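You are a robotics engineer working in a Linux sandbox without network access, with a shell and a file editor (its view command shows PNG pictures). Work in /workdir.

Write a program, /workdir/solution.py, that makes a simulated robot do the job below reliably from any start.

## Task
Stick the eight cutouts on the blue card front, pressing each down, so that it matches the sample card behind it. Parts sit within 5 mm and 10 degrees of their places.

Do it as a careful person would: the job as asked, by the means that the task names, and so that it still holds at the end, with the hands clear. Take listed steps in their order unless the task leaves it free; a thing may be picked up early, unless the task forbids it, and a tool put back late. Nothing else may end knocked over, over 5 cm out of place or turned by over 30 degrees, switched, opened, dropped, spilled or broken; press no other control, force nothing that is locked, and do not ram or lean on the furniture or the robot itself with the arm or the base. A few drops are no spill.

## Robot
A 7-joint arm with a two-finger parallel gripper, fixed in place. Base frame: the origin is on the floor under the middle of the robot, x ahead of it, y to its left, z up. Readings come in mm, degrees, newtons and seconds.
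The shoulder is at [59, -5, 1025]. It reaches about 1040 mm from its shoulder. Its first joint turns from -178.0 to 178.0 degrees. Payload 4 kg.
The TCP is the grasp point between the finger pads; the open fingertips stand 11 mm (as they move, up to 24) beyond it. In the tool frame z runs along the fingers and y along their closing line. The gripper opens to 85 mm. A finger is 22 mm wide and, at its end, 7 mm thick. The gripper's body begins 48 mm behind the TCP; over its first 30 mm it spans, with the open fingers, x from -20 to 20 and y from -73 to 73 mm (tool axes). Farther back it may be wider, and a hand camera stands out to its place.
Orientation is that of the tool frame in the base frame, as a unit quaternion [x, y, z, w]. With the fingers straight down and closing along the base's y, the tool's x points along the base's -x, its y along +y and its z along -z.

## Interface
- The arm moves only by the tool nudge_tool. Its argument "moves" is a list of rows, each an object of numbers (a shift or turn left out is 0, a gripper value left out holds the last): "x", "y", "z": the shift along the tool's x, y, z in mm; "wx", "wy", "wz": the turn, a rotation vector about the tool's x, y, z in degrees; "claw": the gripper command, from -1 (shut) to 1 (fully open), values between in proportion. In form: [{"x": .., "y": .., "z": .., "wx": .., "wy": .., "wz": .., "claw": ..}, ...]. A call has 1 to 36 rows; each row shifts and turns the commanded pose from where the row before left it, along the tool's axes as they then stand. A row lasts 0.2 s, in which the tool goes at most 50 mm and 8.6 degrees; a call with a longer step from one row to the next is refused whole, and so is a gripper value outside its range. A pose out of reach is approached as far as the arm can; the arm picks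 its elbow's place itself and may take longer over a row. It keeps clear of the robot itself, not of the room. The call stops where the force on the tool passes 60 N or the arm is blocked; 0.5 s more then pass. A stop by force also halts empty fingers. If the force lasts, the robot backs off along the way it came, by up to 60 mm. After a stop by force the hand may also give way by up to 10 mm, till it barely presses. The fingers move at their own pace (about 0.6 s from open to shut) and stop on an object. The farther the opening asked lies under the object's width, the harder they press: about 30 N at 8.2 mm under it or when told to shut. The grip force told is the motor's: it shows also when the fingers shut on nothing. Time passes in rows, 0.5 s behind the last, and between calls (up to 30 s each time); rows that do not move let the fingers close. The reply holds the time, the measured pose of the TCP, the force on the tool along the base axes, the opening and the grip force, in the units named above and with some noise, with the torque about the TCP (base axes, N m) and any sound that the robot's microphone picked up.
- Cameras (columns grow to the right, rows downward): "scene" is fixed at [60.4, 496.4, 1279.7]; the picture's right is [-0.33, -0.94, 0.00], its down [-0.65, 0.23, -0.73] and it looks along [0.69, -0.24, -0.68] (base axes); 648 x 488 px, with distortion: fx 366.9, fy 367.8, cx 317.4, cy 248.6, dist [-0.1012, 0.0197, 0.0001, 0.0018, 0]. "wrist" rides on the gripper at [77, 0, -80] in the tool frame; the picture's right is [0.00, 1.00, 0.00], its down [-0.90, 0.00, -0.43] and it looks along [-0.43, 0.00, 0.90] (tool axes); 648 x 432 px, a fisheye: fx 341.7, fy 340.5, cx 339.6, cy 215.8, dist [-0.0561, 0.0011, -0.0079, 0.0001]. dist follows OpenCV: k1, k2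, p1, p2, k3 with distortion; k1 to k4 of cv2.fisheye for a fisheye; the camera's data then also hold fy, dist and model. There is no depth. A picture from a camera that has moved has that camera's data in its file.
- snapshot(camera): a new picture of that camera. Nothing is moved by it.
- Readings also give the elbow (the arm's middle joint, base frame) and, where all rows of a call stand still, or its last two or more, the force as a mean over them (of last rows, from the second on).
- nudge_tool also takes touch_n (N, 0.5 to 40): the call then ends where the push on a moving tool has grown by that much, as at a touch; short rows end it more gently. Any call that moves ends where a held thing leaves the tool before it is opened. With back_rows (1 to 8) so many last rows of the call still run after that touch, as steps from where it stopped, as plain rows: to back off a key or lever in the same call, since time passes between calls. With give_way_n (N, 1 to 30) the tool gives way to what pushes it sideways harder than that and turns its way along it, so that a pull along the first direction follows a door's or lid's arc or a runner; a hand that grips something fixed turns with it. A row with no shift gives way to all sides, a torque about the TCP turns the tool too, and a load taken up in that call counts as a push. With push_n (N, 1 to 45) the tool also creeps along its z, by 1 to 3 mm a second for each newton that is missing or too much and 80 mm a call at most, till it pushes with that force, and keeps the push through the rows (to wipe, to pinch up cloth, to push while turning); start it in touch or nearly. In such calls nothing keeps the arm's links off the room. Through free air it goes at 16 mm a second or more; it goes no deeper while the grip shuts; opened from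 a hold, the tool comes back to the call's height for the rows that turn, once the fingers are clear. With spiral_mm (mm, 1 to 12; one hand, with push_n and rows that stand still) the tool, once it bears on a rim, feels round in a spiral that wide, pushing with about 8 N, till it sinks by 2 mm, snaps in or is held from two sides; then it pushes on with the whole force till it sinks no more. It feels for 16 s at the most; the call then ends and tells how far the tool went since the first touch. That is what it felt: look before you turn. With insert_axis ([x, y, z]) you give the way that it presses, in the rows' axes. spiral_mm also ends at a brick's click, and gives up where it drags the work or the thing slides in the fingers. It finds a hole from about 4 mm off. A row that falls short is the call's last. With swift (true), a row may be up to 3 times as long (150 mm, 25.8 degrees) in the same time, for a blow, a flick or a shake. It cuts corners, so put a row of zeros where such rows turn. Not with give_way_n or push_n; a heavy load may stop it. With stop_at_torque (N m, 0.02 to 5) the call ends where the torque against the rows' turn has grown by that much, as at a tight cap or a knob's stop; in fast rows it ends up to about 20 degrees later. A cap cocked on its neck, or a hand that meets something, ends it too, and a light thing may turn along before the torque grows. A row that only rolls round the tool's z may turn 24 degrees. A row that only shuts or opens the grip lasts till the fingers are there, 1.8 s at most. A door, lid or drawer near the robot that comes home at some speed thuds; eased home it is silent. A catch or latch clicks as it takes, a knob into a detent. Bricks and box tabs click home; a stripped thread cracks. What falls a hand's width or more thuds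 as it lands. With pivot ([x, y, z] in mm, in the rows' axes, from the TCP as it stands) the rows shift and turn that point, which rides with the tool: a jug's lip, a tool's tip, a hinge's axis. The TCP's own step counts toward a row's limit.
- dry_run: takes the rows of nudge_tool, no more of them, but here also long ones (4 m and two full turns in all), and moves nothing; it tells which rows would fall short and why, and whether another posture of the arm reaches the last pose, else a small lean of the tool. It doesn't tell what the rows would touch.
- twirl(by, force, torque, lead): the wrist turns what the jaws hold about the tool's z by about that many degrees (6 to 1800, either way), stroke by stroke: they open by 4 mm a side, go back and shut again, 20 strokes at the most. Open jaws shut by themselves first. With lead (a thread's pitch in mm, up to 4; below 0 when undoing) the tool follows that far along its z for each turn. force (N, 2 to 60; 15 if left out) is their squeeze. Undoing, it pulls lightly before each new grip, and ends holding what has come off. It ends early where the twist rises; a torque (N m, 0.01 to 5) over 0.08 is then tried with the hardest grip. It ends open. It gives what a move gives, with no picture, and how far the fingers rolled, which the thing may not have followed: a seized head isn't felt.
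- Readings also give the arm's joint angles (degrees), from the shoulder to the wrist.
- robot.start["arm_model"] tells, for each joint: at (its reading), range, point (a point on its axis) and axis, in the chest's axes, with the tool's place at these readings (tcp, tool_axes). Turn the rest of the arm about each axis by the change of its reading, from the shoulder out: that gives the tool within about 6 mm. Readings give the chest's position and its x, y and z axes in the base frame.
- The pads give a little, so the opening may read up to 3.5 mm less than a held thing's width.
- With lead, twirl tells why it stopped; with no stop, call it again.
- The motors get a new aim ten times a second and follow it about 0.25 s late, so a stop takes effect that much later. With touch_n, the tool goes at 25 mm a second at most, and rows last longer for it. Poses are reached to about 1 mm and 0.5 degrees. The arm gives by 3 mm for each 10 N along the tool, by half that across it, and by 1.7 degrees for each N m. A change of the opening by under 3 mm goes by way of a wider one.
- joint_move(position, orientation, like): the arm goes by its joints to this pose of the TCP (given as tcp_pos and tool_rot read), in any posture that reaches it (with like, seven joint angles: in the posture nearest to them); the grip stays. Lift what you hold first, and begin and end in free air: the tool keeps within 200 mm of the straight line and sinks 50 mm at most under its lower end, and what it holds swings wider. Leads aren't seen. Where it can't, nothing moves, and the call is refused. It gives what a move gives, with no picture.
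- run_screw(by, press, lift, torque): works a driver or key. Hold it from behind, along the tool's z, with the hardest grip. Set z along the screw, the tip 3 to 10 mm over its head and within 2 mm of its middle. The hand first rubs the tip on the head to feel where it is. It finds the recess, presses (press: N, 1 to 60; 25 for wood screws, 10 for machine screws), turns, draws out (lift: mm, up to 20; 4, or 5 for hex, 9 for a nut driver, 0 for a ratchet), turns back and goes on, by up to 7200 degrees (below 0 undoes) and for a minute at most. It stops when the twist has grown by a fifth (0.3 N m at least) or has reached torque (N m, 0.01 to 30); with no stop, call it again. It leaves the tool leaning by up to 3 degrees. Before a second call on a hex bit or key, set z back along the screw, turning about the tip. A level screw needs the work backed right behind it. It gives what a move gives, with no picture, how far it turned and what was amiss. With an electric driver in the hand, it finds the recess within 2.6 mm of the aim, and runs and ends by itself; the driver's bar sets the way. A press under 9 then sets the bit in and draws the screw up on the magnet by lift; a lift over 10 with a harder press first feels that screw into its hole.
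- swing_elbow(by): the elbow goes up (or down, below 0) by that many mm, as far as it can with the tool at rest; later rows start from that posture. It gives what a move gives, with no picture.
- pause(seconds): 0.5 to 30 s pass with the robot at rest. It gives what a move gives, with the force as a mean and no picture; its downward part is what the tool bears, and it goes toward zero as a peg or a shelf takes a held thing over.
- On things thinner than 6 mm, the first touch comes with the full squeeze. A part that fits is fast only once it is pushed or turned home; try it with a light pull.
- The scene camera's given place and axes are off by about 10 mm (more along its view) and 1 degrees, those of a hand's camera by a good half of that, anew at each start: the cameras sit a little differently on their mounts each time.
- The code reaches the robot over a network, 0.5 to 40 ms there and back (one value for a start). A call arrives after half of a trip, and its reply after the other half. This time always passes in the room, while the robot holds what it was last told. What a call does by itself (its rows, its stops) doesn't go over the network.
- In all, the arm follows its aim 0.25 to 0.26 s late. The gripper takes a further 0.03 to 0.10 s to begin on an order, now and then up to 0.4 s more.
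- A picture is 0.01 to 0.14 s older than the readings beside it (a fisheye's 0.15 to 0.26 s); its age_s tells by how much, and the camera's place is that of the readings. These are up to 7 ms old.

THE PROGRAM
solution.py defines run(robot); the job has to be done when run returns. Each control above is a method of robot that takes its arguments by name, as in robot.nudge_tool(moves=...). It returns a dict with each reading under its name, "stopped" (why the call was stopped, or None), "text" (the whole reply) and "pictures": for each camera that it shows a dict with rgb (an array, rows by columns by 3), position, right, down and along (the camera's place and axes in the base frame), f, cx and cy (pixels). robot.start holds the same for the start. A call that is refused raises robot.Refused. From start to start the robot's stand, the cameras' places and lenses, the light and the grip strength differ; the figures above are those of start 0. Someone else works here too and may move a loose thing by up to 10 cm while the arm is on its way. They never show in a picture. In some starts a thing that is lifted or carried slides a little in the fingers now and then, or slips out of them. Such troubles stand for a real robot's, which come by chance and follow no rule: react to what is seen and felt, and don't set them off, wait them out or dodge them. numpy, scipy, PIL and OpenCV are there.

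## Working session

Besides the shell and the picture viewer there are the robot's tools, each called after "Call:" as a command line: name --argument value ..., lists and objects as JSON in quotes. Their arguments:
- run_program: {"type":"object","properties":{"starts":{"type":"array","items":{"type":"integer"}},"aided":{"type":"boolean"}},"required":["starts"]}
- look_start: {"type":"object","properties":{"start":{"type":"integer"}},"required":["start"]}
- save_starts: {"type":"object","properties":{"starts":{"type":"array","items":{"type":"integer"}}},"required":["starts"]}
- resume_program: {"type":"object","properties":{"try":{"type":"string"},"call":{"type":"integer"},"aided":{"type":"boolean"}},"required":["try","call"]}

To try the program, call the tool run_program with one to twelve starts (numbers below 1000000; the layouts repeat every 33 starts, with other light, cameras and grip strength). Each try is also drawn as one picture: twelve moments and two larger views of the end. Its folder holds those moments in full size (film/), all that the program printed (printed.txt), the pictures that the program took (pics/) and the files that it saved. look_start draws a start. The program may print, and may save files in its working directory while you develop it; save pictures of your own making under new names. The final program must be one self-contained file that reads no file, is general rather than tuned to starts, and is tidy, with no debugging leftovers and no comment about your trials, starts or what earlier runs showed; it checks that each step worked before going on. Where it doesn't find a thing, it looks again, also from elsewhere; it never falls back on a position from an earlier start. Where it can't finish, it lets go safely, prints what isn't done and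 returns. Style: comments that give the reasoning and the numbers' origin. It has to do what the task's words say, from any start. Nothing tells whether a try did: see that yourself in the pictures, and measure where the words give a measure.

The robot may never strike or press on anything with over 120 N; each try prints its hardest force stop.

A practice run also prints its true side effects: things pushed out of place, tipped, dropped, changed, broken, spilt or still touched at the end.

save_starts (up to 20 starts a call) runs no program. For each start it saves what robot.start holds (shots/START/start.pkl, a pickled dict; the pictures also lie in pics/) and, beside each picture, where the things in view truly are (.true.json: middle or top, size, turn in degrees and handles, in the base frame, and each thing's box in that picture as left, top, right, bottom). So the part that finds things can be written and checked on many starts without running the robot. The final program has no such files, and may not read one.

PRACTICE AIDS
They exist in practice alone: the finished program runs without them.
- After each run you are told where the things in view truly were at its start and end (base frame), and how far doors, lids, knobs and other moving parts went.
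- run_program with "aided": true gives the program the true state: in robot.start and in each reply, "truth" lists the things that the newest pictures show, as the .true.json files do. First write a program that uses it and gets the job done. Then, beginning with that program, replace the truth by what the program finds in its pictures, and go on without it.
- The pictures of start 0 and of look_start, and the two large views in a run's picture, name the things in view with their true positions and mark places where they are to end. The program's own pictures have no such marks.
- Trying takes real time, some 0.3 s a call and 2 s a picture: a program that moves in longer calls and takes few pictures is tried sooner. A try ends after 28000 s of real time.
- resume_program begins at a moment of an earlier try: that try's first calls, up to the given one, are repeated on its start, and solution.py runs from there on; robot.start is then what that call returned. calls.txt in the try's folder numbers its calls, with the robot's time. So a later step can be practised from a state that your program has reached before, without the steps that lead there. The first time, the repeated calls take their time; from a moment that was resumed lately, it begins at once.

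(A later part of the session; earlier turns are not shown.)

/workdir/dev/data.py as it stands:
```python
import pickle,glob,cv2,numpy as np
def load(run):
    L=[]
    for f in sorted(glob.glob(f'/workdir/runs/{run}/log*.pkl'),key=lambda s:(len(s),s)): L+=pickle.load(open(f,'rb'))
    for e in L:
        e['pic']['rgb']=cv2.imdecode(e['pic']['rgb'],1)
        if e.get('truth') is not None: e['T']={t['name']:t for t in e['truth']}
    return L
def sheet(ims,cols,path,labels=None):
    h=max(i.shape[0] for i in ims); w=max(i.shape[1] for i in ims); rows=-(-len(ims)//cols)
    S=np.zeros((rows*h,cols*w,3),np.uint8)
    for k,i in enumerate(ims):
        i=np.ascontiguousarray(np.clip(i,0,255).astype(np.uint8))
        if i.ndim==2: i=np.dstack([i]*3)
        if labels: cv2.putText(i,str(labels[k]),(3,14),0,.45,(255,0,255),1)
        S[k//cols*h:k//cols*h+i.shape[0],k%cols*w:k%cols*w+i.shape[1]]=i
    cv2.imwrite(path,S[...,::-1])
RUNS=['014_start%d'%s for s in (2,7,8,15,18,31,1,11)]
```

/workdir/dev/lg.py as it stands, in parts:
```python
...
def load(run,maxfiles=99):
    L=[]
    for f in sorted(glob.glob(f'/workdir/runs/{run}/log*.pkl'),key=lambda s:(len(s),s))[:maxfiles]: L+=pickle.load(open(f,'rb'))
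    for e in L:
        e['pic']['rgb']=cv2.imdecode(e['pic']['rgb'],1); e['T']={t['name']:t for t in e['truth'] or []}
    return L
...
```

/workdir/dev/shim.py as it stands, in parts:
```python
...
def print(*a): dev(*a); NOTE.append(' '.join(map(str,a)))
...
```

```bash
cd /workdir; f=runs/046_start88/dev.txt; n=$(grep -n "measure turtle body" $f | head -1 | cut -d: -f1); sed -n "$n,\$p" $f | grep -v "not recog" | cut -c1-150 | head -150
```

```text
384s call 204 log 40 measure turtle body err [-0.6 -0.3 -0.3  0.1] tilt 0 true 0 at [188.8  34.4  11.   -0. ]
  grip [  0.   0. -90.] [-134.9    0.     0. ] gap 6 width 71.9
  touch 0 False [-0.   0.  -0.1] F [1.2, 0.4, -0.4]
  held 71.6
Trying the turtle body again: it slipped out of the fingers.
423s call 224 log 45 measure turtle body err [ 0.2 -0.3 -1.8 -0.3] tilt 6 true 8 at [152.5  29.    7.5   1.4]
  grip [2. 0. 0.] [-43.3   0.    0. ] gap 6 width 57.3
  touch 0 False [ 0.1 -0.1 -0.5] F [0.0, 0.6, -0.2]
  held 57.2
  hand: seen [ 1.  -0.3 -0.1  0.5] true [0.1 0.  2.  0.2] 7 cardz [749.0, 751.0]
  touch 8 True [-0.3 -0.8  4.6] F [-0.4, -1.0, -1.2]
  fits turtle body True seen [ 0.8  0.3  0.  -1. ] true [ 0.2  0.9  0.3 -1. ] card [579.2 324.4] -44.2
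  touch 8 True [0.2 0.4 0.3] F [0.2, 0.1, -0.2]
  push 12.6 [-4.1, -3.3, 12.6] 780.7
  fits turtle body True seen [ 0.7  0.5  0.  -1. ] true [ 0.5  0.8  0.3 -1.1] card [579.  324.6] -44.1
472s call 256 log 50 measure fish err [-0.1 -0.6 -0.3  0.1] tilt 1 true 0 at [-169.5   33.5   11.    -0.8]
  grip [0. 0. 0.] [-44.9   0.    0. ] gap 6 width 19.7
  touch 0 False [-0.4  0.4 -0.2] F [-0.2, -0.5, -1.5]
  held 19.2
Trying the fish again: it slipped out of the fingers.
505s call 274 log 55 measure fish err [ 0.1 -0.7 -0.6  0.2] tilt 13 true 15 at [-146.3   27.1    7.7    4.9]
  grip [ 8. -0.  0.] [-39.8   0.    0. ] gap 6 width 19.8
  touch 0 False [-0.3  1.  -0.4] F [-0.6, 0.4, 1.0]
  held 19.3
  hand: seen [ 0.6  0.4  0.1 -0.3] true [-0.2  0.4  0.5  0.7] 14 cardz [749.0, 751.0]
  touch 8 True [0.2 0.5 3.6] F [-0.3, -0.2, 0.3]
  fits fish True seen [-1.7  1.6  0.  -0.2] true [-1.7  1.   0.3 -0.1] card [579.5 324.8] -44.6
  touch 8 True [0.9 0.1 0.3] F [0.6, -0.2, 0.8]
  push 12.8 [-3.6, -2.2, 12.8] 780.7
  fits fish True seen [-1.7  1.7  0.  -0.1] true [-1.9  1.4  0.3 -0.1] card [579.3 324.4] -44.7
559s call 306 log 60 measure turtle shell err [ 0.1  0.4 -0.3  0.7] tilt 1 true 0 at [-260.    32.5   11.     0.4]
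  grip [0. 0. 0.] [-44.3   0.    0. ] gap 6 width 36.4
  touch 0 False [-0.1 -0.2 -0.3] F [-0.7, -0.1, 0.4]
  held 35.8
Trying the turtle shell again: it slipped out of the fingers.
590s call 324 log 65 measure turtle shell err [-0.4 -0.3 -0.3  0.9] tilt 1 true 0 at [-257.8   29.3   11.    -0.4]
  grip [0. 0. 0.] [-45.1   0.    0. ] gap 6 width 36.5
  touch 0 False [-1.  -0.   0.5] F [0.0, 0.5, -0.4]
  held 36.0
  hand: seen [ 0.2 -0.9  0.   0.6] true [-0.3 -0.3  0.  -1. ] 0 cardz [749.0, 751.0]
  touch 8 True [0.7 0.2 0.2] F [-0.5, -0.3, 0.3]
  fits turtle shell True seen [ 1.1  1.4  0.  -1. ] true [ 1.1  1.8  0.3 -2.3] card [579.  324.7] -44.2
  touch 8 True [-0.8 -0.5  0.4] F [-1.4, -1.4, 1.6]
  push 11.1 [-3.9, -2.8, 11.1] 786.7
  fits turtle shell True seen [ 1.1  1.9  0.  -1.2] true [ 1.7  2.4  0.3 -2.3] card [579.2 324.5] -44.2
642s call 354 log 70 measure greeting err [-0.3 -0.7  1.8  0.2] tilt 1 true 0 at [-213.5  103.8   13.2   -0.7]
  grip [0. 0. 0.] [-44.8   0.    0. ] gap 6 width 18.1
  touch 0 False [-0.6 -0.2  0.4] F [0.2, 0.8, 0.1]
  held 18.2
Trying the greeting again: it slipped out of the fingers.
676s call 372 log 75 measure greeting err [-0.6 -0.2  0.2  0.2] tilt 1 true 0 at [-215.2   99.3   11.6   -0.1]
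  grip [0. 0. 0.] [-44.8   0.    0. ] gap 6 width 18.0
  touch 0 False [0.2 0.4 0.7] F [-0.2, 0.2, -0.3]
  held 17.8
  hand: seen [ 0.3 -0.3  0.  -0.2] true [-0.2  0.3 -0.4 -0.2] 1 cardz [749.0, 751.0]
  touch 8 True [ 0.1 -0.6  0.4] F [-0.2, 0.0, 0.5]
  fits greeting True seen [1.3 0.  0.  0.5] true [ 1.  -0.1  0.3  0.8] card [580.3 325. ] -44.8
  touch 8 True [0.8 0.6 0.1] F [-1.7, -0.2, 1.4]
  push 12.0 [-4.6, -2.7, 12.0] 786.3
  fits greeting True seen [1.4 0.6 0.  0.5] true [1.2 0.8 0.3 0.8] card [580.6 325.5] -44.9
729s call 402 log 80 measure seashell err [ 0.1 -0.  -0.3 -1. ] tilt 1 true 0 at [215.2 109.   11.   -1.2]
  grip [  0.   0. -90.] [-136.   18.    0.] gap 6 width 20.3
  touch 0 False [ 0.1 -1.4 -0.8] F [-0.1, -0.3, 0.3]
  held 20.2
Trying the seashell again: it slipped out of the fingers.
770s call 420 log 85 measure seashell err [-1.   0.1 -0.3 -0.3] tilt 0 true 0 at [196.9  92.7   4.1   2.5]
  grip [0. 0. 0.] [-42.3 -24.    0. ] gap 6 width 18.9
  touch 0 False [-0.1  0.   0.5] F [0.8, 0.2, 1.2]
  held 18.4
  hand: seen [ 0.8 -0.   0.  -0.2] true [ 0.3 -0.4  0.8 -0. ] 0 cardz [749.0, 751.0]
  touch 8 True [ 0.4 -0.3  0.1] F [-0.6, 0.6, 1.4]
  fits seashell True seen [ 1.  -0.   0.   0.6] true [ 1.1 -0.4  0.3  0.3] card [580.  325.6] -44.9
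  touch 8 True [-0.6  1.   0.5] F [-0.7, 0.2, 0.2]
  push 11.7 [-1.9, -1.4, 11.7] 786.6
  fits seashell True seen [ 1.  -0.1  0.   0.6] true [ 1.1 -0.   0.3  0.2] card [580.6 325.4] -44.8
  touch 8 True [0.2 0.4 0.3] F [1.4, -1.5, 0.2]
  push 11.7 [-3.0, -1.6, 11.7] 780.7
  touch 8 True [-0.7 -1.5  0.3] F [-1.4, -0.9, 0.1]
  push 11.9 [-4.2, -2.6, 11.9] 780.7
  touch 8 True [-0.6 -0.4  0.3] F [-1.1, -0.3, 0.6]
  push 11.5 [-4.8, -2.9, 11.5] 780.7
  touch 8 True [0.6 0.7 0.2] F [-1.1, -1.6, -0.1]
  push 11.2 [-3.3, -0.8, 11.2] 780.5
  touch 8 True [ 0.6 -0.8  0.2] F [-0.6, -0.2, 0.5]
  push 11.9 [-4.7, -2.6, 11.9] 780.6
  touch 8 True [-1.  -0.4  0.4] F [0.4, 0.1, 0.8]
  push 12.8 [-4.1, -2.8, 12.8] 786.7
  touch 8 True [0.2 0.4 0.2] F [-0.4, 0.3, 0.8]
  push 12.0 [-4.1, -2.4, 12.0] 786.4
  touch 8 True [0.5 0.4 0.3] F [-0.5, -0.3, -0.3]
  push 10.5 [-2.1, -1.3, 10.5] 786.5
  fits seaweed True seen [1.2 1.8 0.  0. ] true [ 0.5  2.5  0.3 -0.4] card [580.3 324.4] -44.5
  fits sand bank False seen [ 1.6 -3.7  0.   0.6] true [ 1.2 -3.3  0.3  0.6] card [580.3 324.4] -44.5
  fits wave False seen [ 1.   6.4  0.  -0.5] true [ 0.8  7.1  0.3 -0.8] card [580.3 324.4] -44.5
  fits turtle body True seen [ 0.5 -0.2  0.  -0.6] true [ 0.5 -0.   0.3 -0.6] card [580.3 324.4] -44.5
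  fits fish True seen [-1.8  1.3  0.  -0.1] true [-1.8  1.3  0.3 -0.2] card [580.3 324.4] -44.5
  fits turtle shell True seen [ 0.9  1.4  0.  -0.8] true [ 0.6  1.8  0.3 -1.9] card [580.3 324.4] -44.5
  fits greeting True seen [1.3 1.3 0.  0.2] true [1.1 2.6 0.3 0.5] card [580.3 324.4] -44.5
  fits seashell True seen [0.7 0.5 0.  0.3] true [ 0.4  0.6  0.3 -0.1] card [580.3 324.4] -44.5
  fits sand bank False seen [ 1.5 -4.7  0.   1. ] true [ 1.5 -4.1  0.3  0.8] card [580.8 325.1] -44.7
943s call 509 log 91 measure sand bank err [-0.6 -0.5  1.   0.2] tilt 0 true 0 at [  0.8 -48.5   7.3   0.9]
  grip [25.  0.  0.] [-43.8   0.    0. ] gap 2.5 width 28.0
  touch 0 False [0.9 0.7 0.3] F [0.2, 0.0, -0.1]
  held 28.0
  hand: seen [ 2.2  0.8 -0.  -0.4] true [ 0.   0.7 -1.2 -0.1] 0 cardz [749.0, 751.0]
  touch 8 True [0.2 0.7 1.3] F [-0.1, 0.5, 0.7]
  fits sand bank True seen [-1.9  0.3  0.   0.6] true [-1.6  0.5  0.3  1. ] card [580.9 325.6] -44.9
  touch 8 True [1.  0.7 6.2] F [-0.6, -0.3, 1.1]
  push 11.0 [-3.5, -3.3, 11.0] 786.4
  touch 30 True [0.6 0.2 0.3] F [-0.7, -0.6, 0.3]
  touch 30 True [-0.  -0.1  0.5] F [0.3, -1.1, 1.2]
felt [580.9 325.6 751.1]
1023s call 549 log 95 measure sand bank err [-0.2 -0.5  0.2 -0.3] tilt 0 true 0 at [ -2.1 -43.7   6.2   0.6]
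  grip [50.  0.  0.] [-44.3   0.    0. ] gap 6 width 26.0
  touch 0 False [-0.1 -0.5 -0. ] F [0.6, -0.5, -0.5]
  held 26.1
  hand: seen [-0.6 -1.2 -0.   0.8] true [-0.1 -0.7 -0.   1. ] 0 cardz [749.0, 751.0]
  touch 8 True [0.3 0.2 0.2] F [-0.4, 0.3, 0.4]
  fits sand bank True seen [0.7 0.3 0.  0.2] true [ 1.   0.3 -0.1 -0.3] card [580.  325.7] -44.6
  touch 8 True [ 0.3 -0.3  6.1] F [-1.2, -0.7, 1.0]
  push 11.4 [-3.8, -2.6, 11.4] 786.7
  touch 30 True [ 0.3  0.3 -0.1] F [-0.1, 0.1, 0.9]
  touch 30 True [-0.3 -0.2 -0.1] F [-0.2, 0.0, 0.7]
felt [580.  325.7 751. ]
1109s call 590 log 99 measure sand bank err [ 0.3 -0.4  0.4  0.3] tilt 0 true 0 at [  0.  -43.5   6.5   0.1]
  grip [50.  0.  0.] [-44.7   0.    0. ] gap 6 width 26.0
  touch 0 False [ 1.  -0.6 -0.5] F [-0.1, 0.1, 0.2]
  held 25.9
  hand: seen [-37.8  -1.1   0.2   0.8] true [ 0.1  0.4 -0.4  0.9] 0 cardz [749.0, 751.0]
  touch 8 True [ 0.1 -0.5  1.8] F [-0.4, 0.3, 1.0]
  fits sand bank False seen [38.8 -0.2  0.  -0.2] true [38.5 -0.6  1.  -0.3] card [580.1 325.7] -44.7
1159s call 614 log 103 measure sand bank err [-0.6  0.4  0.2  0.1] tilt 1 true 0 at [ 37.7 -44.2   7.2  -0.3]
  grip [25.  0.  0.] [-44.9   0.    0. ] gap 6 width 28.0
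  touch 0 False [ 0.3 -0.5 -0.3] F [-0.1, -0.1, -0.8]
  held 27.9
  hand: seen [ 4.1  0.6 -0.1 -0.8] true [ 0.8  0.2 -4.4  0.3] 6 cardz [749.0, 751.0]
  touch 8 True [-0.1 -0.2  2.3] F [-0.1, 0.0, -0.3]
  fits sand bank True seen [-3.8 -0.5  0.   0.8] true [-3.8 -0.2  0.   1. ] card [580.  324.5] -44.9
  touch 8 True [ 0.  -0.5  6.2] F [-0.4, 0.2, 1.0]
  push 11.8 [-3.4, -1.4, 11.8] 786.5
  touch 30 True [ 0.3 -0.3  0.1] F [0.1, -0.5, 0.5]
  touch 30 True [ 0.3 -0.4  0.1] F [0.2, 0.1, 0.6]
felt [580.  324.5 751.1]
1244s call 655 log 107 measure sand bank err [-0.4 -0.4  0.3 -0.2] tilt 0 true 0 at [ -4.  -44.4   6.2   0.7]
  grip [50.  0.  0.] [-44.2   0.    0. ] gap 6 width 26.0
  touch 0 False [ 0.  -0.6  0.2] F [-1.0, -0.6, 0.4]
  held 25.9
  hand: seen [-1.3 -1.  -0.   0.1] true [-0.8 -0.5 -0.7 -0.1] 0 cardz [749.0, 751.0]
  touch 8 True [1.1 0.7 0.5] F [-0.1, -0.2, 0.1]
  fits sand bank True seen [0.9 1.6 0.  0.3] true [ 1.1  1.9 -0.1 -0.2] card [579.9 325.5] -44.7
```

```bash
cd /workdir; f=runs/046_start79/dev.txt; n=$(grep -n "measure greeting" $f | head -1 | cut -d: -f1); sed -n "$n,\$p" $f | grep -v "not recog" | cut -c1-150 | head -100; cd dev; python - <<'E'
from lg import *
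import glob
for run,rng in (('046_start88',range(44,52)),('046_start79',range(80,117))):
    L=[]
    for f in sorted(glob.glob(f'/workdir/runs/{run}/log*.pkl'))[:4]: L+=[dict(e,pic=None) for e in pickle.load(open(f,'rb'))]
    last=None
    for i in rng:
        if i>=len(L): break
        T={t['name']:t for t in L[i]['truth']}; s=' '.join('%s %s %d'%(k[:6],[int(c) for c in T[k]['centre']],T[k]['yaw']) for k in ('blue card front','wave cutout','sand bank cutout','turtle body cutout') if k in T)
        if s!=last: print(run,i,L[i]['call'],L[i]['tag'][-25:],s)
        last=s
E
```

```text
741s call 422 log 83 measure greeting err [  -0.2    0.     0.2 -179.9] tilt 0 true 0 at [-228.7   74.     8.2 -173.4]
  grip [0. 0. 0.] [-224.9    0.     0. ] gap 6 width 18.0
  touch 0 False [-1.1  0.3 -1.1] F [-0.5, -0.6, -0.4]
  held 18.0
Trying the greeting again: it slipped out of the fingers.
786s call 441 log 88 measure greeting err [   0.8   -0.6    0.1 -179.5] tilt 1 true 0 at [-199.4   58.2    1.1 -175. ]
  grip [0. 0. 0.] [-226.5    0.     0. ] gap 6 width 18.1
  touch 0 True [-0.  -0.3  6. ] F [0.1, 0.1, 1.1]
Trying the greeting again: a finger met something beside it.
809s call 451 log 90 measure greeting err [   0.3   -0.2    0.1 -179.5] tilt 0 true 0 at [-199.9   58.5    1.  -175. ]
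  grip [16.  0.  0.] [-226.5    0.     0. ] gap 6 width 18.0
  touch 0 True [-0.5 -0.6  5.7] F [-1.3, 0.3, 1.4]
Trying the greeting again: a finger met something beside it.
832s call 461 log 92 measure greeting err [   0.4   -0.1    0.1 -179.4] tilt 1 true 0 at [-199.8   58.6    1.1 -175. ]
  grip [-16.   0.   0.] [-226.4    0.     0. ] gap 6 width 18.1
  touch 0 False [ 0.2  0.2 -0.4] F [0.0, -0.8, -0.1]
  held 18.1
  hand: seen [ 0.6  0.1 -0.   0.2] true [  -0.2   -0.1   -0.2 -179.6] 0 cardz [752.0, 754.0]
  touch 8 True [-0.4  0.2  0. ] F [0.6, -0.3, -0.3]
  fits greeting True seen [ 0.2 -0.   0.  -0. ] true [  0.3  -0.6  -0.  179.5] card [618.3 216.5] -51.4
  touch 8 True [-0.8 -0.3  0.2] F [-0.2, -0.2, 0.3]
  push 12.9 [-3.7, -2.8, 12.9] 789.8
  fits greeting True seen [ 0.4 -0.   0.  -0.1] true [  0.7   0.   -0.  179.6] card [619.1 216.5] -51.5
Trying the seashell again: two views of it disagree.
901s call 498 log 100 measure seashell err [ 0.2 -0.2  0.9  1.6] tilt 1 true 0 at [196.8 132.1   8.9   8.2]
  grip [  0.   0. -90.] [-133.4   21.     0. ] gap 6 width 20.3
  touch 0 False [ 0.9 -0.6 -0.3] F [0.8, -0.1, -0.2]
  held 19.7
Trying the seashell again: it slipped out of the fingers.
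  fits seashell False seen [15.1 19.9  0.  -0.7] true [15.4 19.  -3.  -1.3] card [619.1 216.4] -51.6
933s call 512 log 103 measure seashell err [0.4 0.8 0.2 0.5] tilt 22 true 20 at [ 66.9 -25.4   9.2   1.1]
  grip [  0.  -8. -90.] [-139.6    0.     0. ] gap 6 width 20.5
  touch 0 True [-0.1 -0.8  3.4] F [-1.7, -0.9, 0.2]
Trying the seashell again: a finger met something beside it.
  fits seashell False seen [15.1 20.1  0.  -1. ] true [15.6 19.2 -3.  -1.4] card [618.7 216.4] -51.5
953s call 522 log 105 measure seashell err [0.2 1.  0.4 0.3] tilt 25 true 20 at [ 66.9 -25.    9.4   0.7]
  grip [  0.   8. -90.] [-140.2    0.     0. ] gap 6 width 20.4
  touch 0 False [ 0.3  0.8 -0.7] F [-0.1, 1.2, 0.3]
  held 19.9
  hand: seen [-0.4  0.7  0.3  0.7] true [-0.9 -0.6 -0.5 -1.2] 20 cardz [752.0, 754.0]
  touch 8 True [0.1 0.1 3.5] F [-0.5, -0.1, 0.4]
  fits seashell False seen [ 0.2 -2.9  0.   0.2] true [-0.2 -3.1 -0.  -1.3] card [619.  216.8] -51.6
990s call 543 log 108 measure seashell err [ 1.3  0.  -3.4  1.5] tilt 1 true 0 at [ 53.  -48.7   8.6   2. ]
  grip [  0.   0. -90.] [-139.5    0.     0. ] gap 6 width 20.3
  touch 0 False [ 0.2 -0.1  1.9] F [-0.2, 0.0, 3.1]
  held 20.1
  hand: seen [ 0.1 -3.1  0.  -3. ] true [ 0.1 -0.1  3.4 -5.1] 0 cardz [752.0, 754.0]
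  touch 8 True [-0.3  0.9 -3.6] F [0.8, 0.1, 1.3]
  fits seashell False seen [-0.9  3.3  0.   0.3] true [-1.7  2.7 -0.  -2.3] card [619.6 216.9] -51.6
1025s call 563 log 111 measure seashell err [0.8 0.5 0.4 2.5] tilt 1 true 0 at [ 50.8 -42.5  12.4   2.1]
  grip [  0.   0. -90.] [-139.5    0.     0. ] gap 6 width 20.3
  touch 0 False [ 0.3 -0.4 -0.7] F [0.3, -0.2, -0.3]
  held 19.8
  hand: seen [ 0.4 -0.2  0.   0.1] true [ 0.6 -0.4 -0.8 -2.4] 0 cardz [752.0, 754.0]
  touch 8 True [0.6 0.6 0.2] F [0.4, 0.5, 0.0]
  fits seashell True seen [ 0.2  1.2  0.  -1.1] true [ 0.3  0.4 -0.  -3.4] card [618.9 216.9] -51.5
  touch 8 True [0.7 0.4 0.1] F [-0.2, -0.8, 1.4]
  push 11.0 [-1.5, -0.9, 11.0] 789.7
  fits seashell True seen [ 0.2  1.2  0.  -0.8] true [-0.3  1.6 -0.  -3.5] card [619.3 216.7] -51.4
  touch 8 True [ 0.4  0.1 -0.1] F [0.5, 0.4, 1.2]
  push 11.5 [-3.4, -2.0, 11.5] 783.7
  touch 8 True [-0.3  0.  -0.3] F [-0.1, -0.1, -0.1]
  push 11.3 [-3.5, -0.6, 11.3] 783.5
  touch 8 True [ 0.2  0.1 -0.2] F [-0.6, -0.4, 1.5]
  push 12.3 [-4.4, -3.6, 12.3] 783.5
  touch 8 True [ 0.3 -0.4 -0.1] F [0.4, 0.1, 0.2]
  push 10.8 [-4.6, -1.4, 10.8] 783.6
  touch 8 True [ 0.1  0.4 -0.3] F [-0.6, -1.3, 0.3]
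  push 12.5 [-5.5, -2.3, 12.5] 783.5
  touch 8 True [-0.4  0.2 -0. ] F [-0.4, 0.8, 1.3]
  push 10.9 [-2.8, -3.1, 10.9] 789.7
  touch 8 True [-0.   0.7  0.1] F [0.8, 0.3, 1.6]
  push 12.3 [-3.1, -0.9, 12.3] 789.9
  touch 8 True [ 0.4 -0.3 -0.1] F [-1.3, -0.1, 0.5]
  push 12.4 [-2.7, -2.1, 12.4] 789.5
  fits seaweed True seen [-0.7  0.1  0.  -1.4] true [-1.5  0.4 -0.  -0.4] card [621.1 217.2] -51.4
  fits sand bank True seen [-1.1  0.7  0.   0. ] true [ 0.2  0.6 -0.  -0.6] card [621.1 217.2] -51.4
  fits wave True seen [-1.1 -0.6  0.  -0.2] true [-0.5 -0.8 -0.   0.3] card [621.1 217.2] -51.4
  fits turtle body True seen [-0.6  0.2  0.   7.7] true [-1.5  0.4 -0.   7.4] card [621.1 217.2] -51.4
  fits fish True seen [-0.2 -0.1  0.  -0. ] true [-0.1 -0.1 -0.   0.4] card [621.1 217.2] -51.4
  fits turtle shell True seen [-3.8 -0.1  0.   6.4] true [-4.  -0.3 -0.   5.9] card [621.1 217.2] -51.4
  fits greeting True seen [ 0.3  0.3  0.  -0.2] true [  1.   -0.2  -0.  179.5] card [621.1 217.2] -51.4
  fits seashell True seen [-0.   1.3  0.  -1.6] true [ 0.3  1.4 -0.  -3.5] card [621.1 217.2] -51.4
All eight cutouts are pressed down in their places.
046_start88 44 222 assemble/find turtle body blue c [580, 326, 750] -45 wave c [614, 358, 754] -44 sand b [550, 294, 754] -45 turtle [709, 239, 757] -43
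046_start88 46 235 move/put_down turtle body blue c [580, 326, 750] -45 wave c [614, 358, 754] -44 sand b [550, 294, 754] -45 turtle [579, 330, 779] -32
046_start88 47 243 assemble/find turtle body blue c [580, 326, 750] -45 wave c [617, 362, 754] -45 sand b [547, 290, 754] -44 turtle [579, 330, 754] -33
046_start79 80 416 ssemble/find turtle shell blue c [619, 217, 753] -51 wave c [653, 245, 757] -51 sand b [584, 190, 757] -52 turtle [618, 222, 757] -32
046_start79 95 488 de/assemble/find greeting blue c [619, 217, 753] -52 wave c [654, 245, 757] -51 sand b [585, 190, 757] -52 turtle [618, 222, 757] -32
046_start79 109 553 le/move/put_down seashell blue c [619, 217, 753] -51 wave c [654, 245, 757] -51 sand b [585, 190, 757] -52 turtle [618, 222, 757] -32
046_start79 114 590 de/assemble/find seashell blue c [619, 217, 753] -51 wave c [654, 246, 757] -51 sand b [585, 190, 757] -52 turtle [618, 222, 757] -32
046_start79 115 648 /assemble/strays seashell blue c [621, 217, 753] -51 wave c [656, 246, 757] -51 sand b [587, 190, 757] -52 turtle [620, 223, 757] -32
```

```bash
cd /workdir; wc -l dev/sol.py; sed -n 1,420p dev/sol.py
```

```text
1149 dev/sol.py
"""Stick the eight cutouts on the blue card front so that it matches the sample card.

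The program knows what the card and the cutouts look like, but not where anything is. It
  1. finds the card, feels its height and calibrates the wrist camera on its border,
  2. reads the place of every cutout from the sample card,
  3. lays the cutouts, lower layer first: it measures each where it lies, in the hand and
     after letting go, lays it anew if it is off or has fallen, and presses it down,
  4. presses all down once more, checks the finished card and mends what is off.

Lengths are in mm, angles in degrees and forces in N. A pose is a 4 x 4 matrix. A flat thing's
pose is the middle of its top face, with x to the right and y upward in its artwork.
"""
import itertools
from collections import Counter

import cv2
import numpy as np
from numpy.linalg import inv, norm
from scipy import fft, ndimage
from scipy.optimize import least_squares, minimize
from scipy.spatial.transform import Rotation

UP = np.array([0., 0., 1.])
THICK = 6.              # the foam of the cutouts
PAD = 11.               # half the width of a finger
HOVER = 22.             # height over the grip or the place at which the hand stops to look
CRUISE = 50.            # the TCP's height over the card on its way: 14 mm clear of two layers
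SQUEEZE = 7.            # asked under a cutout's width: about 25 N, and a loss shows clearly
PRESS = 12.             # a firm fingertip's push, a tenth of what is allowed
GOOD = 2.5, 5.          # a cutout is laid anew beyond this: half the task's 5 mm and 10 degrees
PASS = 4., 8.           # the task's limits less what the measurement may be off by
FLAT = 5, 5, .01, .01, .01, 10      # the slack of a fit that may only slide and turn on its plane


class Unfinished(Exception):
    """The job can't go on."""


class Mishap(Exception):
    """A step went wrong and has to be done again."""


# ---------------------------------------------------------------- geometry

def frame(x=0, y=0, z=0, rx=0, ry=0, rz=0):
    """The pose with this position and rotation vector."""
    pose = np.eye(4)
    pose[:3, :3] = Rotation.from_rotvec([rx, ry, rz], degrees=True).as_matrix()
    pose[:3, 3] = x, y, z
    return pose


def put(pose, points):
    """Points (x, y) or (x, y, z) of a pose's frame, in the frame around it."""
    points = np.asarray(points, float)
    return points @ pose[:3, :points.shape[-1]].T + pose[:3, 3]


def yaw(pose):
    return np.degrees(np.arctan2(pose[1, 0], pose[0, 0]))


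def level(pose):
    return frame(*pose[:3, 3], rz=yaw(pose))


def raised(pose, height):
    """The pose moved up or down to this height."""
    return frame(z=height - pose[2, 3]) @ pose


def best(results):
    """Of some (score, pose), the one with the highest score."""
    return max(results, key=lambda result: result[0])


def lattice(reach, step):
    """A square of points (x, y) round the origin."""
    row = step * np.arange(-(reach // step), reach // step + 1)
    return np.stack(np.meshgrid(row, row), -1)


# ---------------------------------------------------------------- what the things look like

class Shape:
    """A flat thing: its colour and its outline (anticlockwise).

    inked: a dark line runs just inside the rim.
    white: the top looks like the cut sides, so the rim that shows is partly the lower one.
    """

    def __init__(self, colour, corners, inked=False, white=False):
        self.colour, self.inked, self.white = np.array(colour, float), inked, white
        self.corners = np.array(corners, np.float32)
        self.area = cv2.contourArea(self.corners)
        self.radius = float(norm(self.corners, axis=1).max())
        loop = np.vstack([self.corners, self.corners[:1]])
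        way = np.r_[0, np.cumsum(norm(np.diff(loop, axis=0), axis=1))]
        at = np.linspace(0, way[-1], int(min(200, way[-1])), endpoint=False)
        behind, self.rim, ahead = (
            np.stack([np.interp((at + step) % way[-1], way, c) for c in loop.T], -1)
            for step in (-.8, 0, .8))
        self.normals = (ahead - behind)[:, ::-1] * [1, -1] / norm(ahead - behind, axis=1)[:, None]
        grid = lattice(self.radius, np.sqrt(self.area / 500)).reshape(-1, 2)
        self.inner = grid[self.depth(grid) > 2]

    def depth(self, points):
        """How far inside the outline the points are."""
        points = np.asarray(points)
        return np.reshape([cv2.pointPolygonTest(self.corners, (float(x), float(y)), True)
                           for x, y in points[..., :2].reshape(-1, 2)], points.shape[:-1])


class Cutout(Shape):
    """A shape to be laid, and what is known of it so far.

    grips: (x, y, direction of closing), the best first.
    twofold: it looks the same after half a turn.
    doubts: the turns that the outline leaves in doubt, between which the print has to decide.
    """

    def __init__(self, name, colour, corners, grips, twofold=False, doubts=(), **looks):
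        super().__init__(colour, corners, **looks)
        self.name, self.grips, self.twofold, self.doubts = name, grips, twofold, doubts
        self.strip = self.radius > 50
        self.grain = 1 + self.radius / 100      # of the coarse search: finer for small shapes
        self.pose = None                        # where it was last seen
        self.place = self.model = None          # from the sample: its pose on the card, its print
        self.under = []                         # from the sample: the cutouts that it lies on
        self.pressed = False
        self.failures = Counter()               # of each grip, since the cutout was last lifted


def mirrored(half):
    return half + [(x, -y) for x, y in half[::-1] if y]


def box(length, width):
    return mirrored([(length / 2, width / 2), (-length / 2, width / 2)])


def wavy(middle, height, period, crest):
    return [(x, middle + height * np.cos(2 * np.pi * (x - crest) / period))
            for x in range(78, -79, -3)]


# Outlines are traced from close pictures, to about 0.3 mm; colours are RGB in middling light.
WHITE = np.array([240., 233., 210.])
BODY = [(35.9, 0), (35.2, 2.5), (33.8, 4.6), (31.4, 6.4), (27.1, 7.8), (23.5, 8.1), (17.6, 6.8),
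        (14, 10.6), (16, 12.8), (17.7, 16.5), (17.7, 19.6), (16.4, 22.8), (14.4, 25), (11.8, 26.7),
        (7.5, 27.9), (2.6, 28.7), (-1.1, 28), (-.8, 25.8), (1.4, 23.1), (2.7, 19), (1.4, 17.8),
        (-5, 18.3), (-12, 17.5), (-16, 16.3), (-20, 20.2), (-22.8, 21.5), (-27.2, 22.6),
        (-31, 22.3), (-32.1, 19.8), (-31.4, 15.4), (-29, 10.9), (-26.2, 7.4), (-28, 3.3), (-36, 0)]
WEED = [(.1, -24.5), (2, -23.9), (4, -22.8), (5.9, -19.6), (5.7, -16.1), (4.4, -9.7), (4.5, -5.9),
        (6.9, .9), (7.7, 4.3), (7.9, 7.3), (7.4, 13.1), (5.6, 20.5), (3.3, 23.4)]
FISH = [(17, 0), (15.8, 3.7), (14.3, 5.6), (12.3, 7.2), (8.3, 9.2), (2.6, 9.8), (-2.3, 8.8),
        (-5.9, 6.8), (-9.2, 3.7), (-17, 8.7)]
SEASHELL = [(9.5, 0), (8.9, 3.5), (6.9, 7.1), (3.6, 9.5), (0, 10.2), (-2.5, 9.7), (-5.3, 8.3),
            (-7.9, 5.3), (-9.4, 4.4)]
CRESTS = 39             # from one crest of the wave to the next
STRIP_GRIPS = [(x, 0, 90) for x in (0, 25, -25, 50, -50, 66, -66)]


def cutouts():
    """All cutouts, in the order of laying within a layer.

    The seaweed goes before the strips and the turtle before the fish: these would be in a
    finger's way."""
    return [
        # End to end is surest. Held by one bend it lies on the pads at three points, which only
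        # holds with the hand upright; held across its middle it twists.
        Cutout('seaweed', (72, 146, 122), WEED + [(-x, -y) for x, y in WEED],
               [(0, 0, 90), (0, -9.5, -3), (0, 9.5, -3)], inked=True, twofold=True),
        Cutout('sand bank', (240, 206, 133), [(-78, -14), (78, -14)] + wavy(11.5, 2.5, 104, 16.5),
               STRIP_GRIPS),
        Cutout('wave', (88, 145, 186), [(78, 12), (-78, 12)] + wavy(-10, 2, CRESTS, 0)[::-1],
               STRIP_GRIPS),
        # Head to tail first: on the card its flippers leave no room for a finger.
        Cutout('turtle body', (245, 217, 80), mirrored(BODY), [(0, 0, 0), (2, 0, 90)], inked=True),
        Cutout('fish', (245, 146, 58), mirrored(FISH), [(0, 0, 90), (0, 0, 0), (-14, 0, 90)],
               inked=True),
        Cutout('turtle shell', (166, 214, 91),
               [(23.1 * np.cos(a), 18.2 * np.sin(a)) for a in np.radians(range(0, 360, 10))],
               [(0, 0, 90), (0, 0, 0), (0, 0, 45), (0, 0, 135)],
               inked=True, twofold=True, doubts=(-10, 0, 10)),
        Cutout('greeting', WHITE, mirrored([(27, 0), (31, 9), (-31, 9), (-27, 0)]),
               [(0, 0, 90), (16, 0, 90), (-16, 0, 90), (0, 0, 0)], white=True, doubts=(0, 180)),
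        # It is nearly round, so the fingers may close along whatever lane it lies in.
        Cutout('seashell', (228, 146, 149), [(-y, x) for x, y in mirrored(SEASHELL)],
               [(0, 0, turn + side) for turn in (0, 15, -15, 30, -30, 45) for side in (0, 90)],
               inked=True, doubts=range(-180, 180, 10))]


# The card is 178 x 127 mm. Bare, it shows best by its blue face; with cutouts on it, by its white
# border, which is 4.7 mm wide at the short sides (at the long ones the strips hide its inner rim).
FACE = Shape((180, 212, 210), box(178, 127))
BORDER = Shape(WHITE, FACE.corners)
BORDER.inner = FACE.rim - 2 * FACE.normals
SIDES = np.array(list(itertools.product((-1, 1), range(-54, 55, 3))))
BORDER.rim = np.vstack([FACE.rim, SIDES * [84.3, 1]])
BORDER.normals = np.vstack([FACE.normals, SIDES * [-1, 0]])
# Two bars hold each corner of the card; their tops are 1 mm above it.
HOLDERS = [(Shape(WHITE, box(*size)), frame(u * x, v * y, 1)) for u in (-1, 1) for v in (-1, 1)
           for size, x, y in (((33, 8), 81.5, 68.5), ((8, 33), 94, 56))]


# ---------------------------------------------------------------- seeing

def tip(opening):
    """How far the fingertips stand beyond the TCP: they swing on 57 mm links, from 11 to 24 mm."""
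    return np.sqrt(57 ** 2 - ((opening - 12) / 2) ** 2) - 32.85


class View:
    """A picture, its camera and what stands in the way in it: the fingers and the sample."""

    def __init__(self, picture, tool=None, opening=None):
        self.lens, self.tool, self.opening = picture, tool, opening
        self.rgb = np.asarray(picture['rgb'], np.float32)
        self.pose = frame(*picture['position'])
        axes = np.array([picture[axis] for axis in ('right', 'down', 'along')]).T
        self.pose[:3, :3] = Rotation.from_matrix(axes).as_matrix()
        self.tint, self.sample, self.angles = np.ones(3), None, None

    def project(self, points, camera=None):
        camera = self.pose if camera is None else camera
        lens, k = self.lens, self.lens['dist']
        ray = (points - camera[:3, 3]) @ camera[:3, :3]
        aside = np.hypot(ray[..., 0], ray[..., 1]) + 1e-9
        # Beyond 1.1 rad a point is outside either picture, and the lens formulas fold back.
        angle = np.minimum(np.arctan2(aside, ray[..., 2]), 1.1)
        if lens.get('model') == 'fisheye':
            radius = angle * np.polyval([*k[::-1], 1], angle ** 2)
        else:
            radius = np.tan(angle) * np.polyval([k[1], k[0], 1], np.tan(angle) ** 2)
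        flat = ray[..., :2] * (radius / aside)[..., None]
        return flat * [lens['f'], lens['fy']] + [lens['cx'], lens['cy']]

    def colours(self, points):
        pixels = self.project(points).astype(np.float32)
        found = cv2.remap(self.rgb, pixels.reshape(len(pixels), -1, 2), None, cv2.INTER_CUBIC,
                          borderMode=cv2.BORDER_REPLICATE)
        return np.clip(found.reshape(*pixels.shape[:-1], 3), 0, 255)

    def rays(self, pose, points):
        """The camera's place and its rays to the points, in the frame of a pose."""
        eye = put(inv(pose), self.pose[:3, 3])
        return eye, np.moveaxis(put(inv(pose), points) - eye, -1, 0)

    def sees(self, points):
        pixels = self.project(points)
        seen = ((pixels > 1) & (pixels < np.array(self.rgb.shape[1::-1]) - 2)).all(-1)
        if self.tool is not None:
            # The fisheye's picture is a disc.
            middle = self.lens['cx'], self.lens['cy']
            seen &= norm(pixels - middle, axis=-1) < .94 * self.lens['f']
            # A ray is blocked where it crosses the fingers' slab above their tips and outside
            # their gap; their outer side flares toward the knuckles.
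            eye, (x, y, z) = self.rays(self.tool, points)
            depth, half = tip(self.opening) + 1 - eye[2], self.opening / 2
            enter, leave = ((eye[0] + side * (PAD + 1)) / np.maximum(-x, 1e-6) for side in (-1, 1))
            leave = np.minimum(np.minimum(leave, 1), depth / np.maximum(z, 1e-6))
            seen &= ~((enter < leave) & (abs(eye[1] + leave * y) > half - 1)
                      & (abs(eye[1] + enter * y) < half + 12 + 1.5 * (depth - enter * z)))
        if self.sample is not None:
            # The cutouts on the sample must never be taken for loose ones.
            eye, (x, y, z) = self.rays(self.sample, points)
            hit = (THICK - eye[2]) / np.minimum(z, -1e-6)
            seen &= ~((hit < 1) & (abs(eye[0] + hit * x) < 95) & (abs(eye[1] + hit * y) < 70))
        return seen


def colour_match(rgb, colour):
    """1 where a pixel may be this colour, from deep shade to overexposure, falling off to 0."""
    seen, own = np.log(rgb + 10), np.log(colour + 10)
    trust = np.where(rgb > 250, .01, 1)
    gain = np.clip((trust * (seen - own)).sum(-1) / trust.sum(-1), np.log(.2), np.log(1.4))
    off = seen - np.minimum(own + gain[..., None], np.log(265))
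    # The most alike of the cutouts' colours are about 0.3 apart in these units.
    return np.exp(-(off ** 2).sum(-1) / (2 * .13 ** 2))


def search(shape, view, plane, reach, turn, grain):
    """The best score and pose of a shape on a plane, within +-reach and +-turn of its origin.

    reach may be a pair for x and y. Half the score is for the colour inside the outline, half
    for edges that run along it.
    """
    grid = lattice(np.max(reach) + shape.radius + 2 * grain, grain)
    allowed = (abs(grid) <= reach).all(-1).astype(np.uint8)
    points = put(plane, grid)
    rgb = view.colours(points)
    logs = cv2.GaussianBlur(np.log(rgb + 10), (0, 0), .8)
    logs -= .6 * logs.mean(-1, keepdims=True)           # hue counts for more than shade
    slope = np.gradient(logs, axis=1) + 1j * np.gradient(logs, axis=0)
    # Squaring makes light-to-dark and dark-to-light alike; 0.015 is about the wood's grain.
    edges = (slope ** 2).sum(-1) / ((abs(slope) ** 2).sum(-1) + .015 ** 2)
    layers = [colour_match(rgb, shape.colour * view.tint), edges.real, edges.imag]
    size = (fft.next_fast_len(len(grid), real=True),) * 2
    layers = fft.rfft2(np.array(layers, np.float32) * view.sees(points), size)
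    steps = int(turn / min(15, np.degrees(2.5 * grain / shape.radius)) + .9)
    results = []
    for angle in np.linspace(-turn, turn, 2 * steps + 1):
        spin = frame(rz=angle)[:2, :2].T
        along = (shape.normals @ spin @ [1, 1j]) ** 2
        stencil = np.zeros((3, *size), np.float32)
        for layer, spots, weights in zip(stencil, (shape.inner, shape.rim, shape.rim),
                                         (1, along.real, along.imag)):
            column, row = np.round(spots @ spin / grain).astype(int).T
            np.add.at(layer, (-row, -column), weights / len(spots) / 2)
        scores = fft.irfft2((layers * fft.rfft2(stencil)).sum(0), size)
        _, score, _, (column, row) = cv2.minMaxLoc(scores[:len(grid), :len(grid)], allowed)
        results.append((score, plane @ frame(*grid[row, column], rz=angle)))
    return best(results)


class Edges:
    """Where a view shows the rim of a shape, looked for within +-span of a pose."""

    def __init__(self, shape, view, pose, span):
        flat = np.zeros(len(shape.rim))
        rim, out = np.c_[shape.rim, flat], np.c_[shape.normals, flat]
        along = np.cross(UP, out)
        if shape.white:
            rim[((put(inv(pose), view.pose[:3, 3]) - rim) * out).sum(1) > 0, 2] = -THICK
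        seen = view.sees(put(pose, rim - out)) & view.sees(put(pose, rim + 1.5 * out))
        inner = put(pose, shape.inner)
        shown = view.sees(inner)
        own = np.median(view.colours(inner[shown]), axis=0) + 1 if shown.any() else shape.colour
        hue = WHITE / norm(WHITE) if shape is BORDER else own / norm(own)

        # The rim is where the colour most quickly gets unlike the thing's own, going outward.
        steps = np.arange(-span - 2.4, span + 1.01, .2)
        lines = rim[:, None] + steps[:, None] * out[:, None]
        rgb = np.mean([view.colours(put(pose, lines + aside * along[:, None]))
                       for aside in (-.5, 0, .5)], axis=0) / norm(own)
        light = rgb @ hue
        unlike = norm(rgb - light[..., None] * hue, axis=-1) - (.1 if shape.inked else .35) * light
        rise = ndimage.gaussian_filter1d(unlike, 2, axis=1, order=1) / .2
        if shape.inked:
            # Wood is much like yellow and orange. The ink, 1.3 mm inside the rim, is a surer mark:
            # a dark groove with the thing's colour on either side.
            inside, ink, outside = (ndimage.shift(light, (0, depth / .2), order=1, mode='nearest')
                                    for depth in (2.1, 1.3, .5))
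            groove = np.maximum(np.minimum(inside, outside) - ink, 0)
            rise += ndimage.gaussian_filter1d(groove, 1.5, axis=1)
        rise *= np.exp(-(steps / span) ** 2 / 2)
        top = rise[:, 2:-2].argmax(1) + 2
        before, peak, after = (rise[np.arange(len(rim)), top + i] for i in (-1, 0, 1))
        offset = steps[top] + .1 * (before - after) / np.minimum(before - 2 * peak + after, -1e-9)
        good = seen & (peak > .012) & (peak > before) & (peak > after)      # 0.012: over the noise

        def pixels(shift):
            return view.project(put(pose, (rim + shift)[good]))

        across = (pixels(.1 * along) - pixels(0))[:, ::-1] * [1, -1]
        self.across = across / ((pixels(out) - pixels(0)) * across).sum(1)[:, None]
        self.view, self.rim, self.found = view, rim[good], pixels(offset[:, None] * out)
        # A thing that is mostly hidden must not pass as a good fit.
        self.expected = max(seen.sum(), len(rim) * .45)

    def misfit(self, pose, camera=None):
        """How far outside the outline at this pose each piece of rim was seen, in mm."""
        shown = self.view.project(put(pose, self.rim), camera)
        return ((self.found - shown) * self.across).sum(1)


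def robust_fit(errors, x, slack, scale):
    """Least squares that discounts errors over scale and ties x to 0 within about slack."""
    for _ in range(4):
        weight = 1 / np.sqrt(1 + (errors(x) / scale) ** 2)
        x = least_squares(lambda x: np.r_[errors(x) * weight, x / slack], x, max_nfev=4).x
    return x


def refine(shape, views, guess, slack, spans=(4, 2.5, 1.5)):
    """The pose that best fits the rim in the views, after the share of the rim that agrees."""
    def errors(x):
        return np.concatenate([e.misfit(guess @ frame(*x)) for e in edges])

    x = np.zeros(6)
    for span in spans:
        edges = [Edges(shape, view, guess @ frame(*x), span) for view in views]
        x = robust_fit(errors, x, np.array(slack), span / 5)
    return (abs(errors(x)) < .6).sum() / sum(e.expected for e in edges), guess @ frame(*x)


def crossing(views, poses):
    """Where the cameras' rays to the poses' middles cross."""
    eyes = [view.pose[:3, 3] for view in views]
    rays = [pose[:3, 3] - eye for pose, eye in zip(poses, eyes)]
    aside = [np.eye(3) - np.outer(ray, ray) / (ray @ ray) for ray in rays]
    return np.linalg.solve(sum(aside), sum(a @ eye for a, eye in zip(aside, eyes)))


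def locate(part, views, plane, reach, turn, slack):
    """Search one or two views for a cutout and fit its rim: the share that agrees, and the pose."""
    # A twofold cutout keeps the nearer of its two turns, so it is never turned round for nothing.
    turn = min(turn, 90) if part.twofold else turn
    poses = [search(part, view, plane, reach, turn, part.grain)[1] for view in views]
    if len(views) > 1:
        poses[0][:3, 3] = crossing(views, poses)
    # The coarse search hardly tells a strip's wavy side from its straight one, or one crest from
    # the next.
    twins = [frame(rz=180), frame(-CRESTS), frame(CRESTS)] if part.strip else []
    return best(refine(part, views, poses[0] @ twin, slack) for twin in [frame()] + twins)


def detect(part, views, guess, reach, turn=180):
    """How well (0 if not at all) the views show a cutout near a guess, and its pose."""
    share, pose = locate(part, views, guess, reach, turn, (5, 5, 1, 2, 2, 15))
    # A poor fit may be a false one, so the search is widened. Or the cutout has fallen and leans
    # on something. More freedom always fits a little better, so such a fit has to win by a margin.
    leans = [frame(rx=a) for a in (-50, -25, 25, 50)] + [frame(ry=a) for a in (-25, 25)]
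    for tilts, reach, turn, give in (([frame()], part.radius + 12, 180, 2), (leans, 12, 15, 10)):
        if share < .85:
            other = best(locate(part, views, level(pose) @ tilt, reach, turn,
                                (5, 5, 1, give, give, 15)) for tilt in tilts)
            share, pose = best([(share, pose), (other[0] - .1, other[1])])
    inner = put(pose, part.inner)
```

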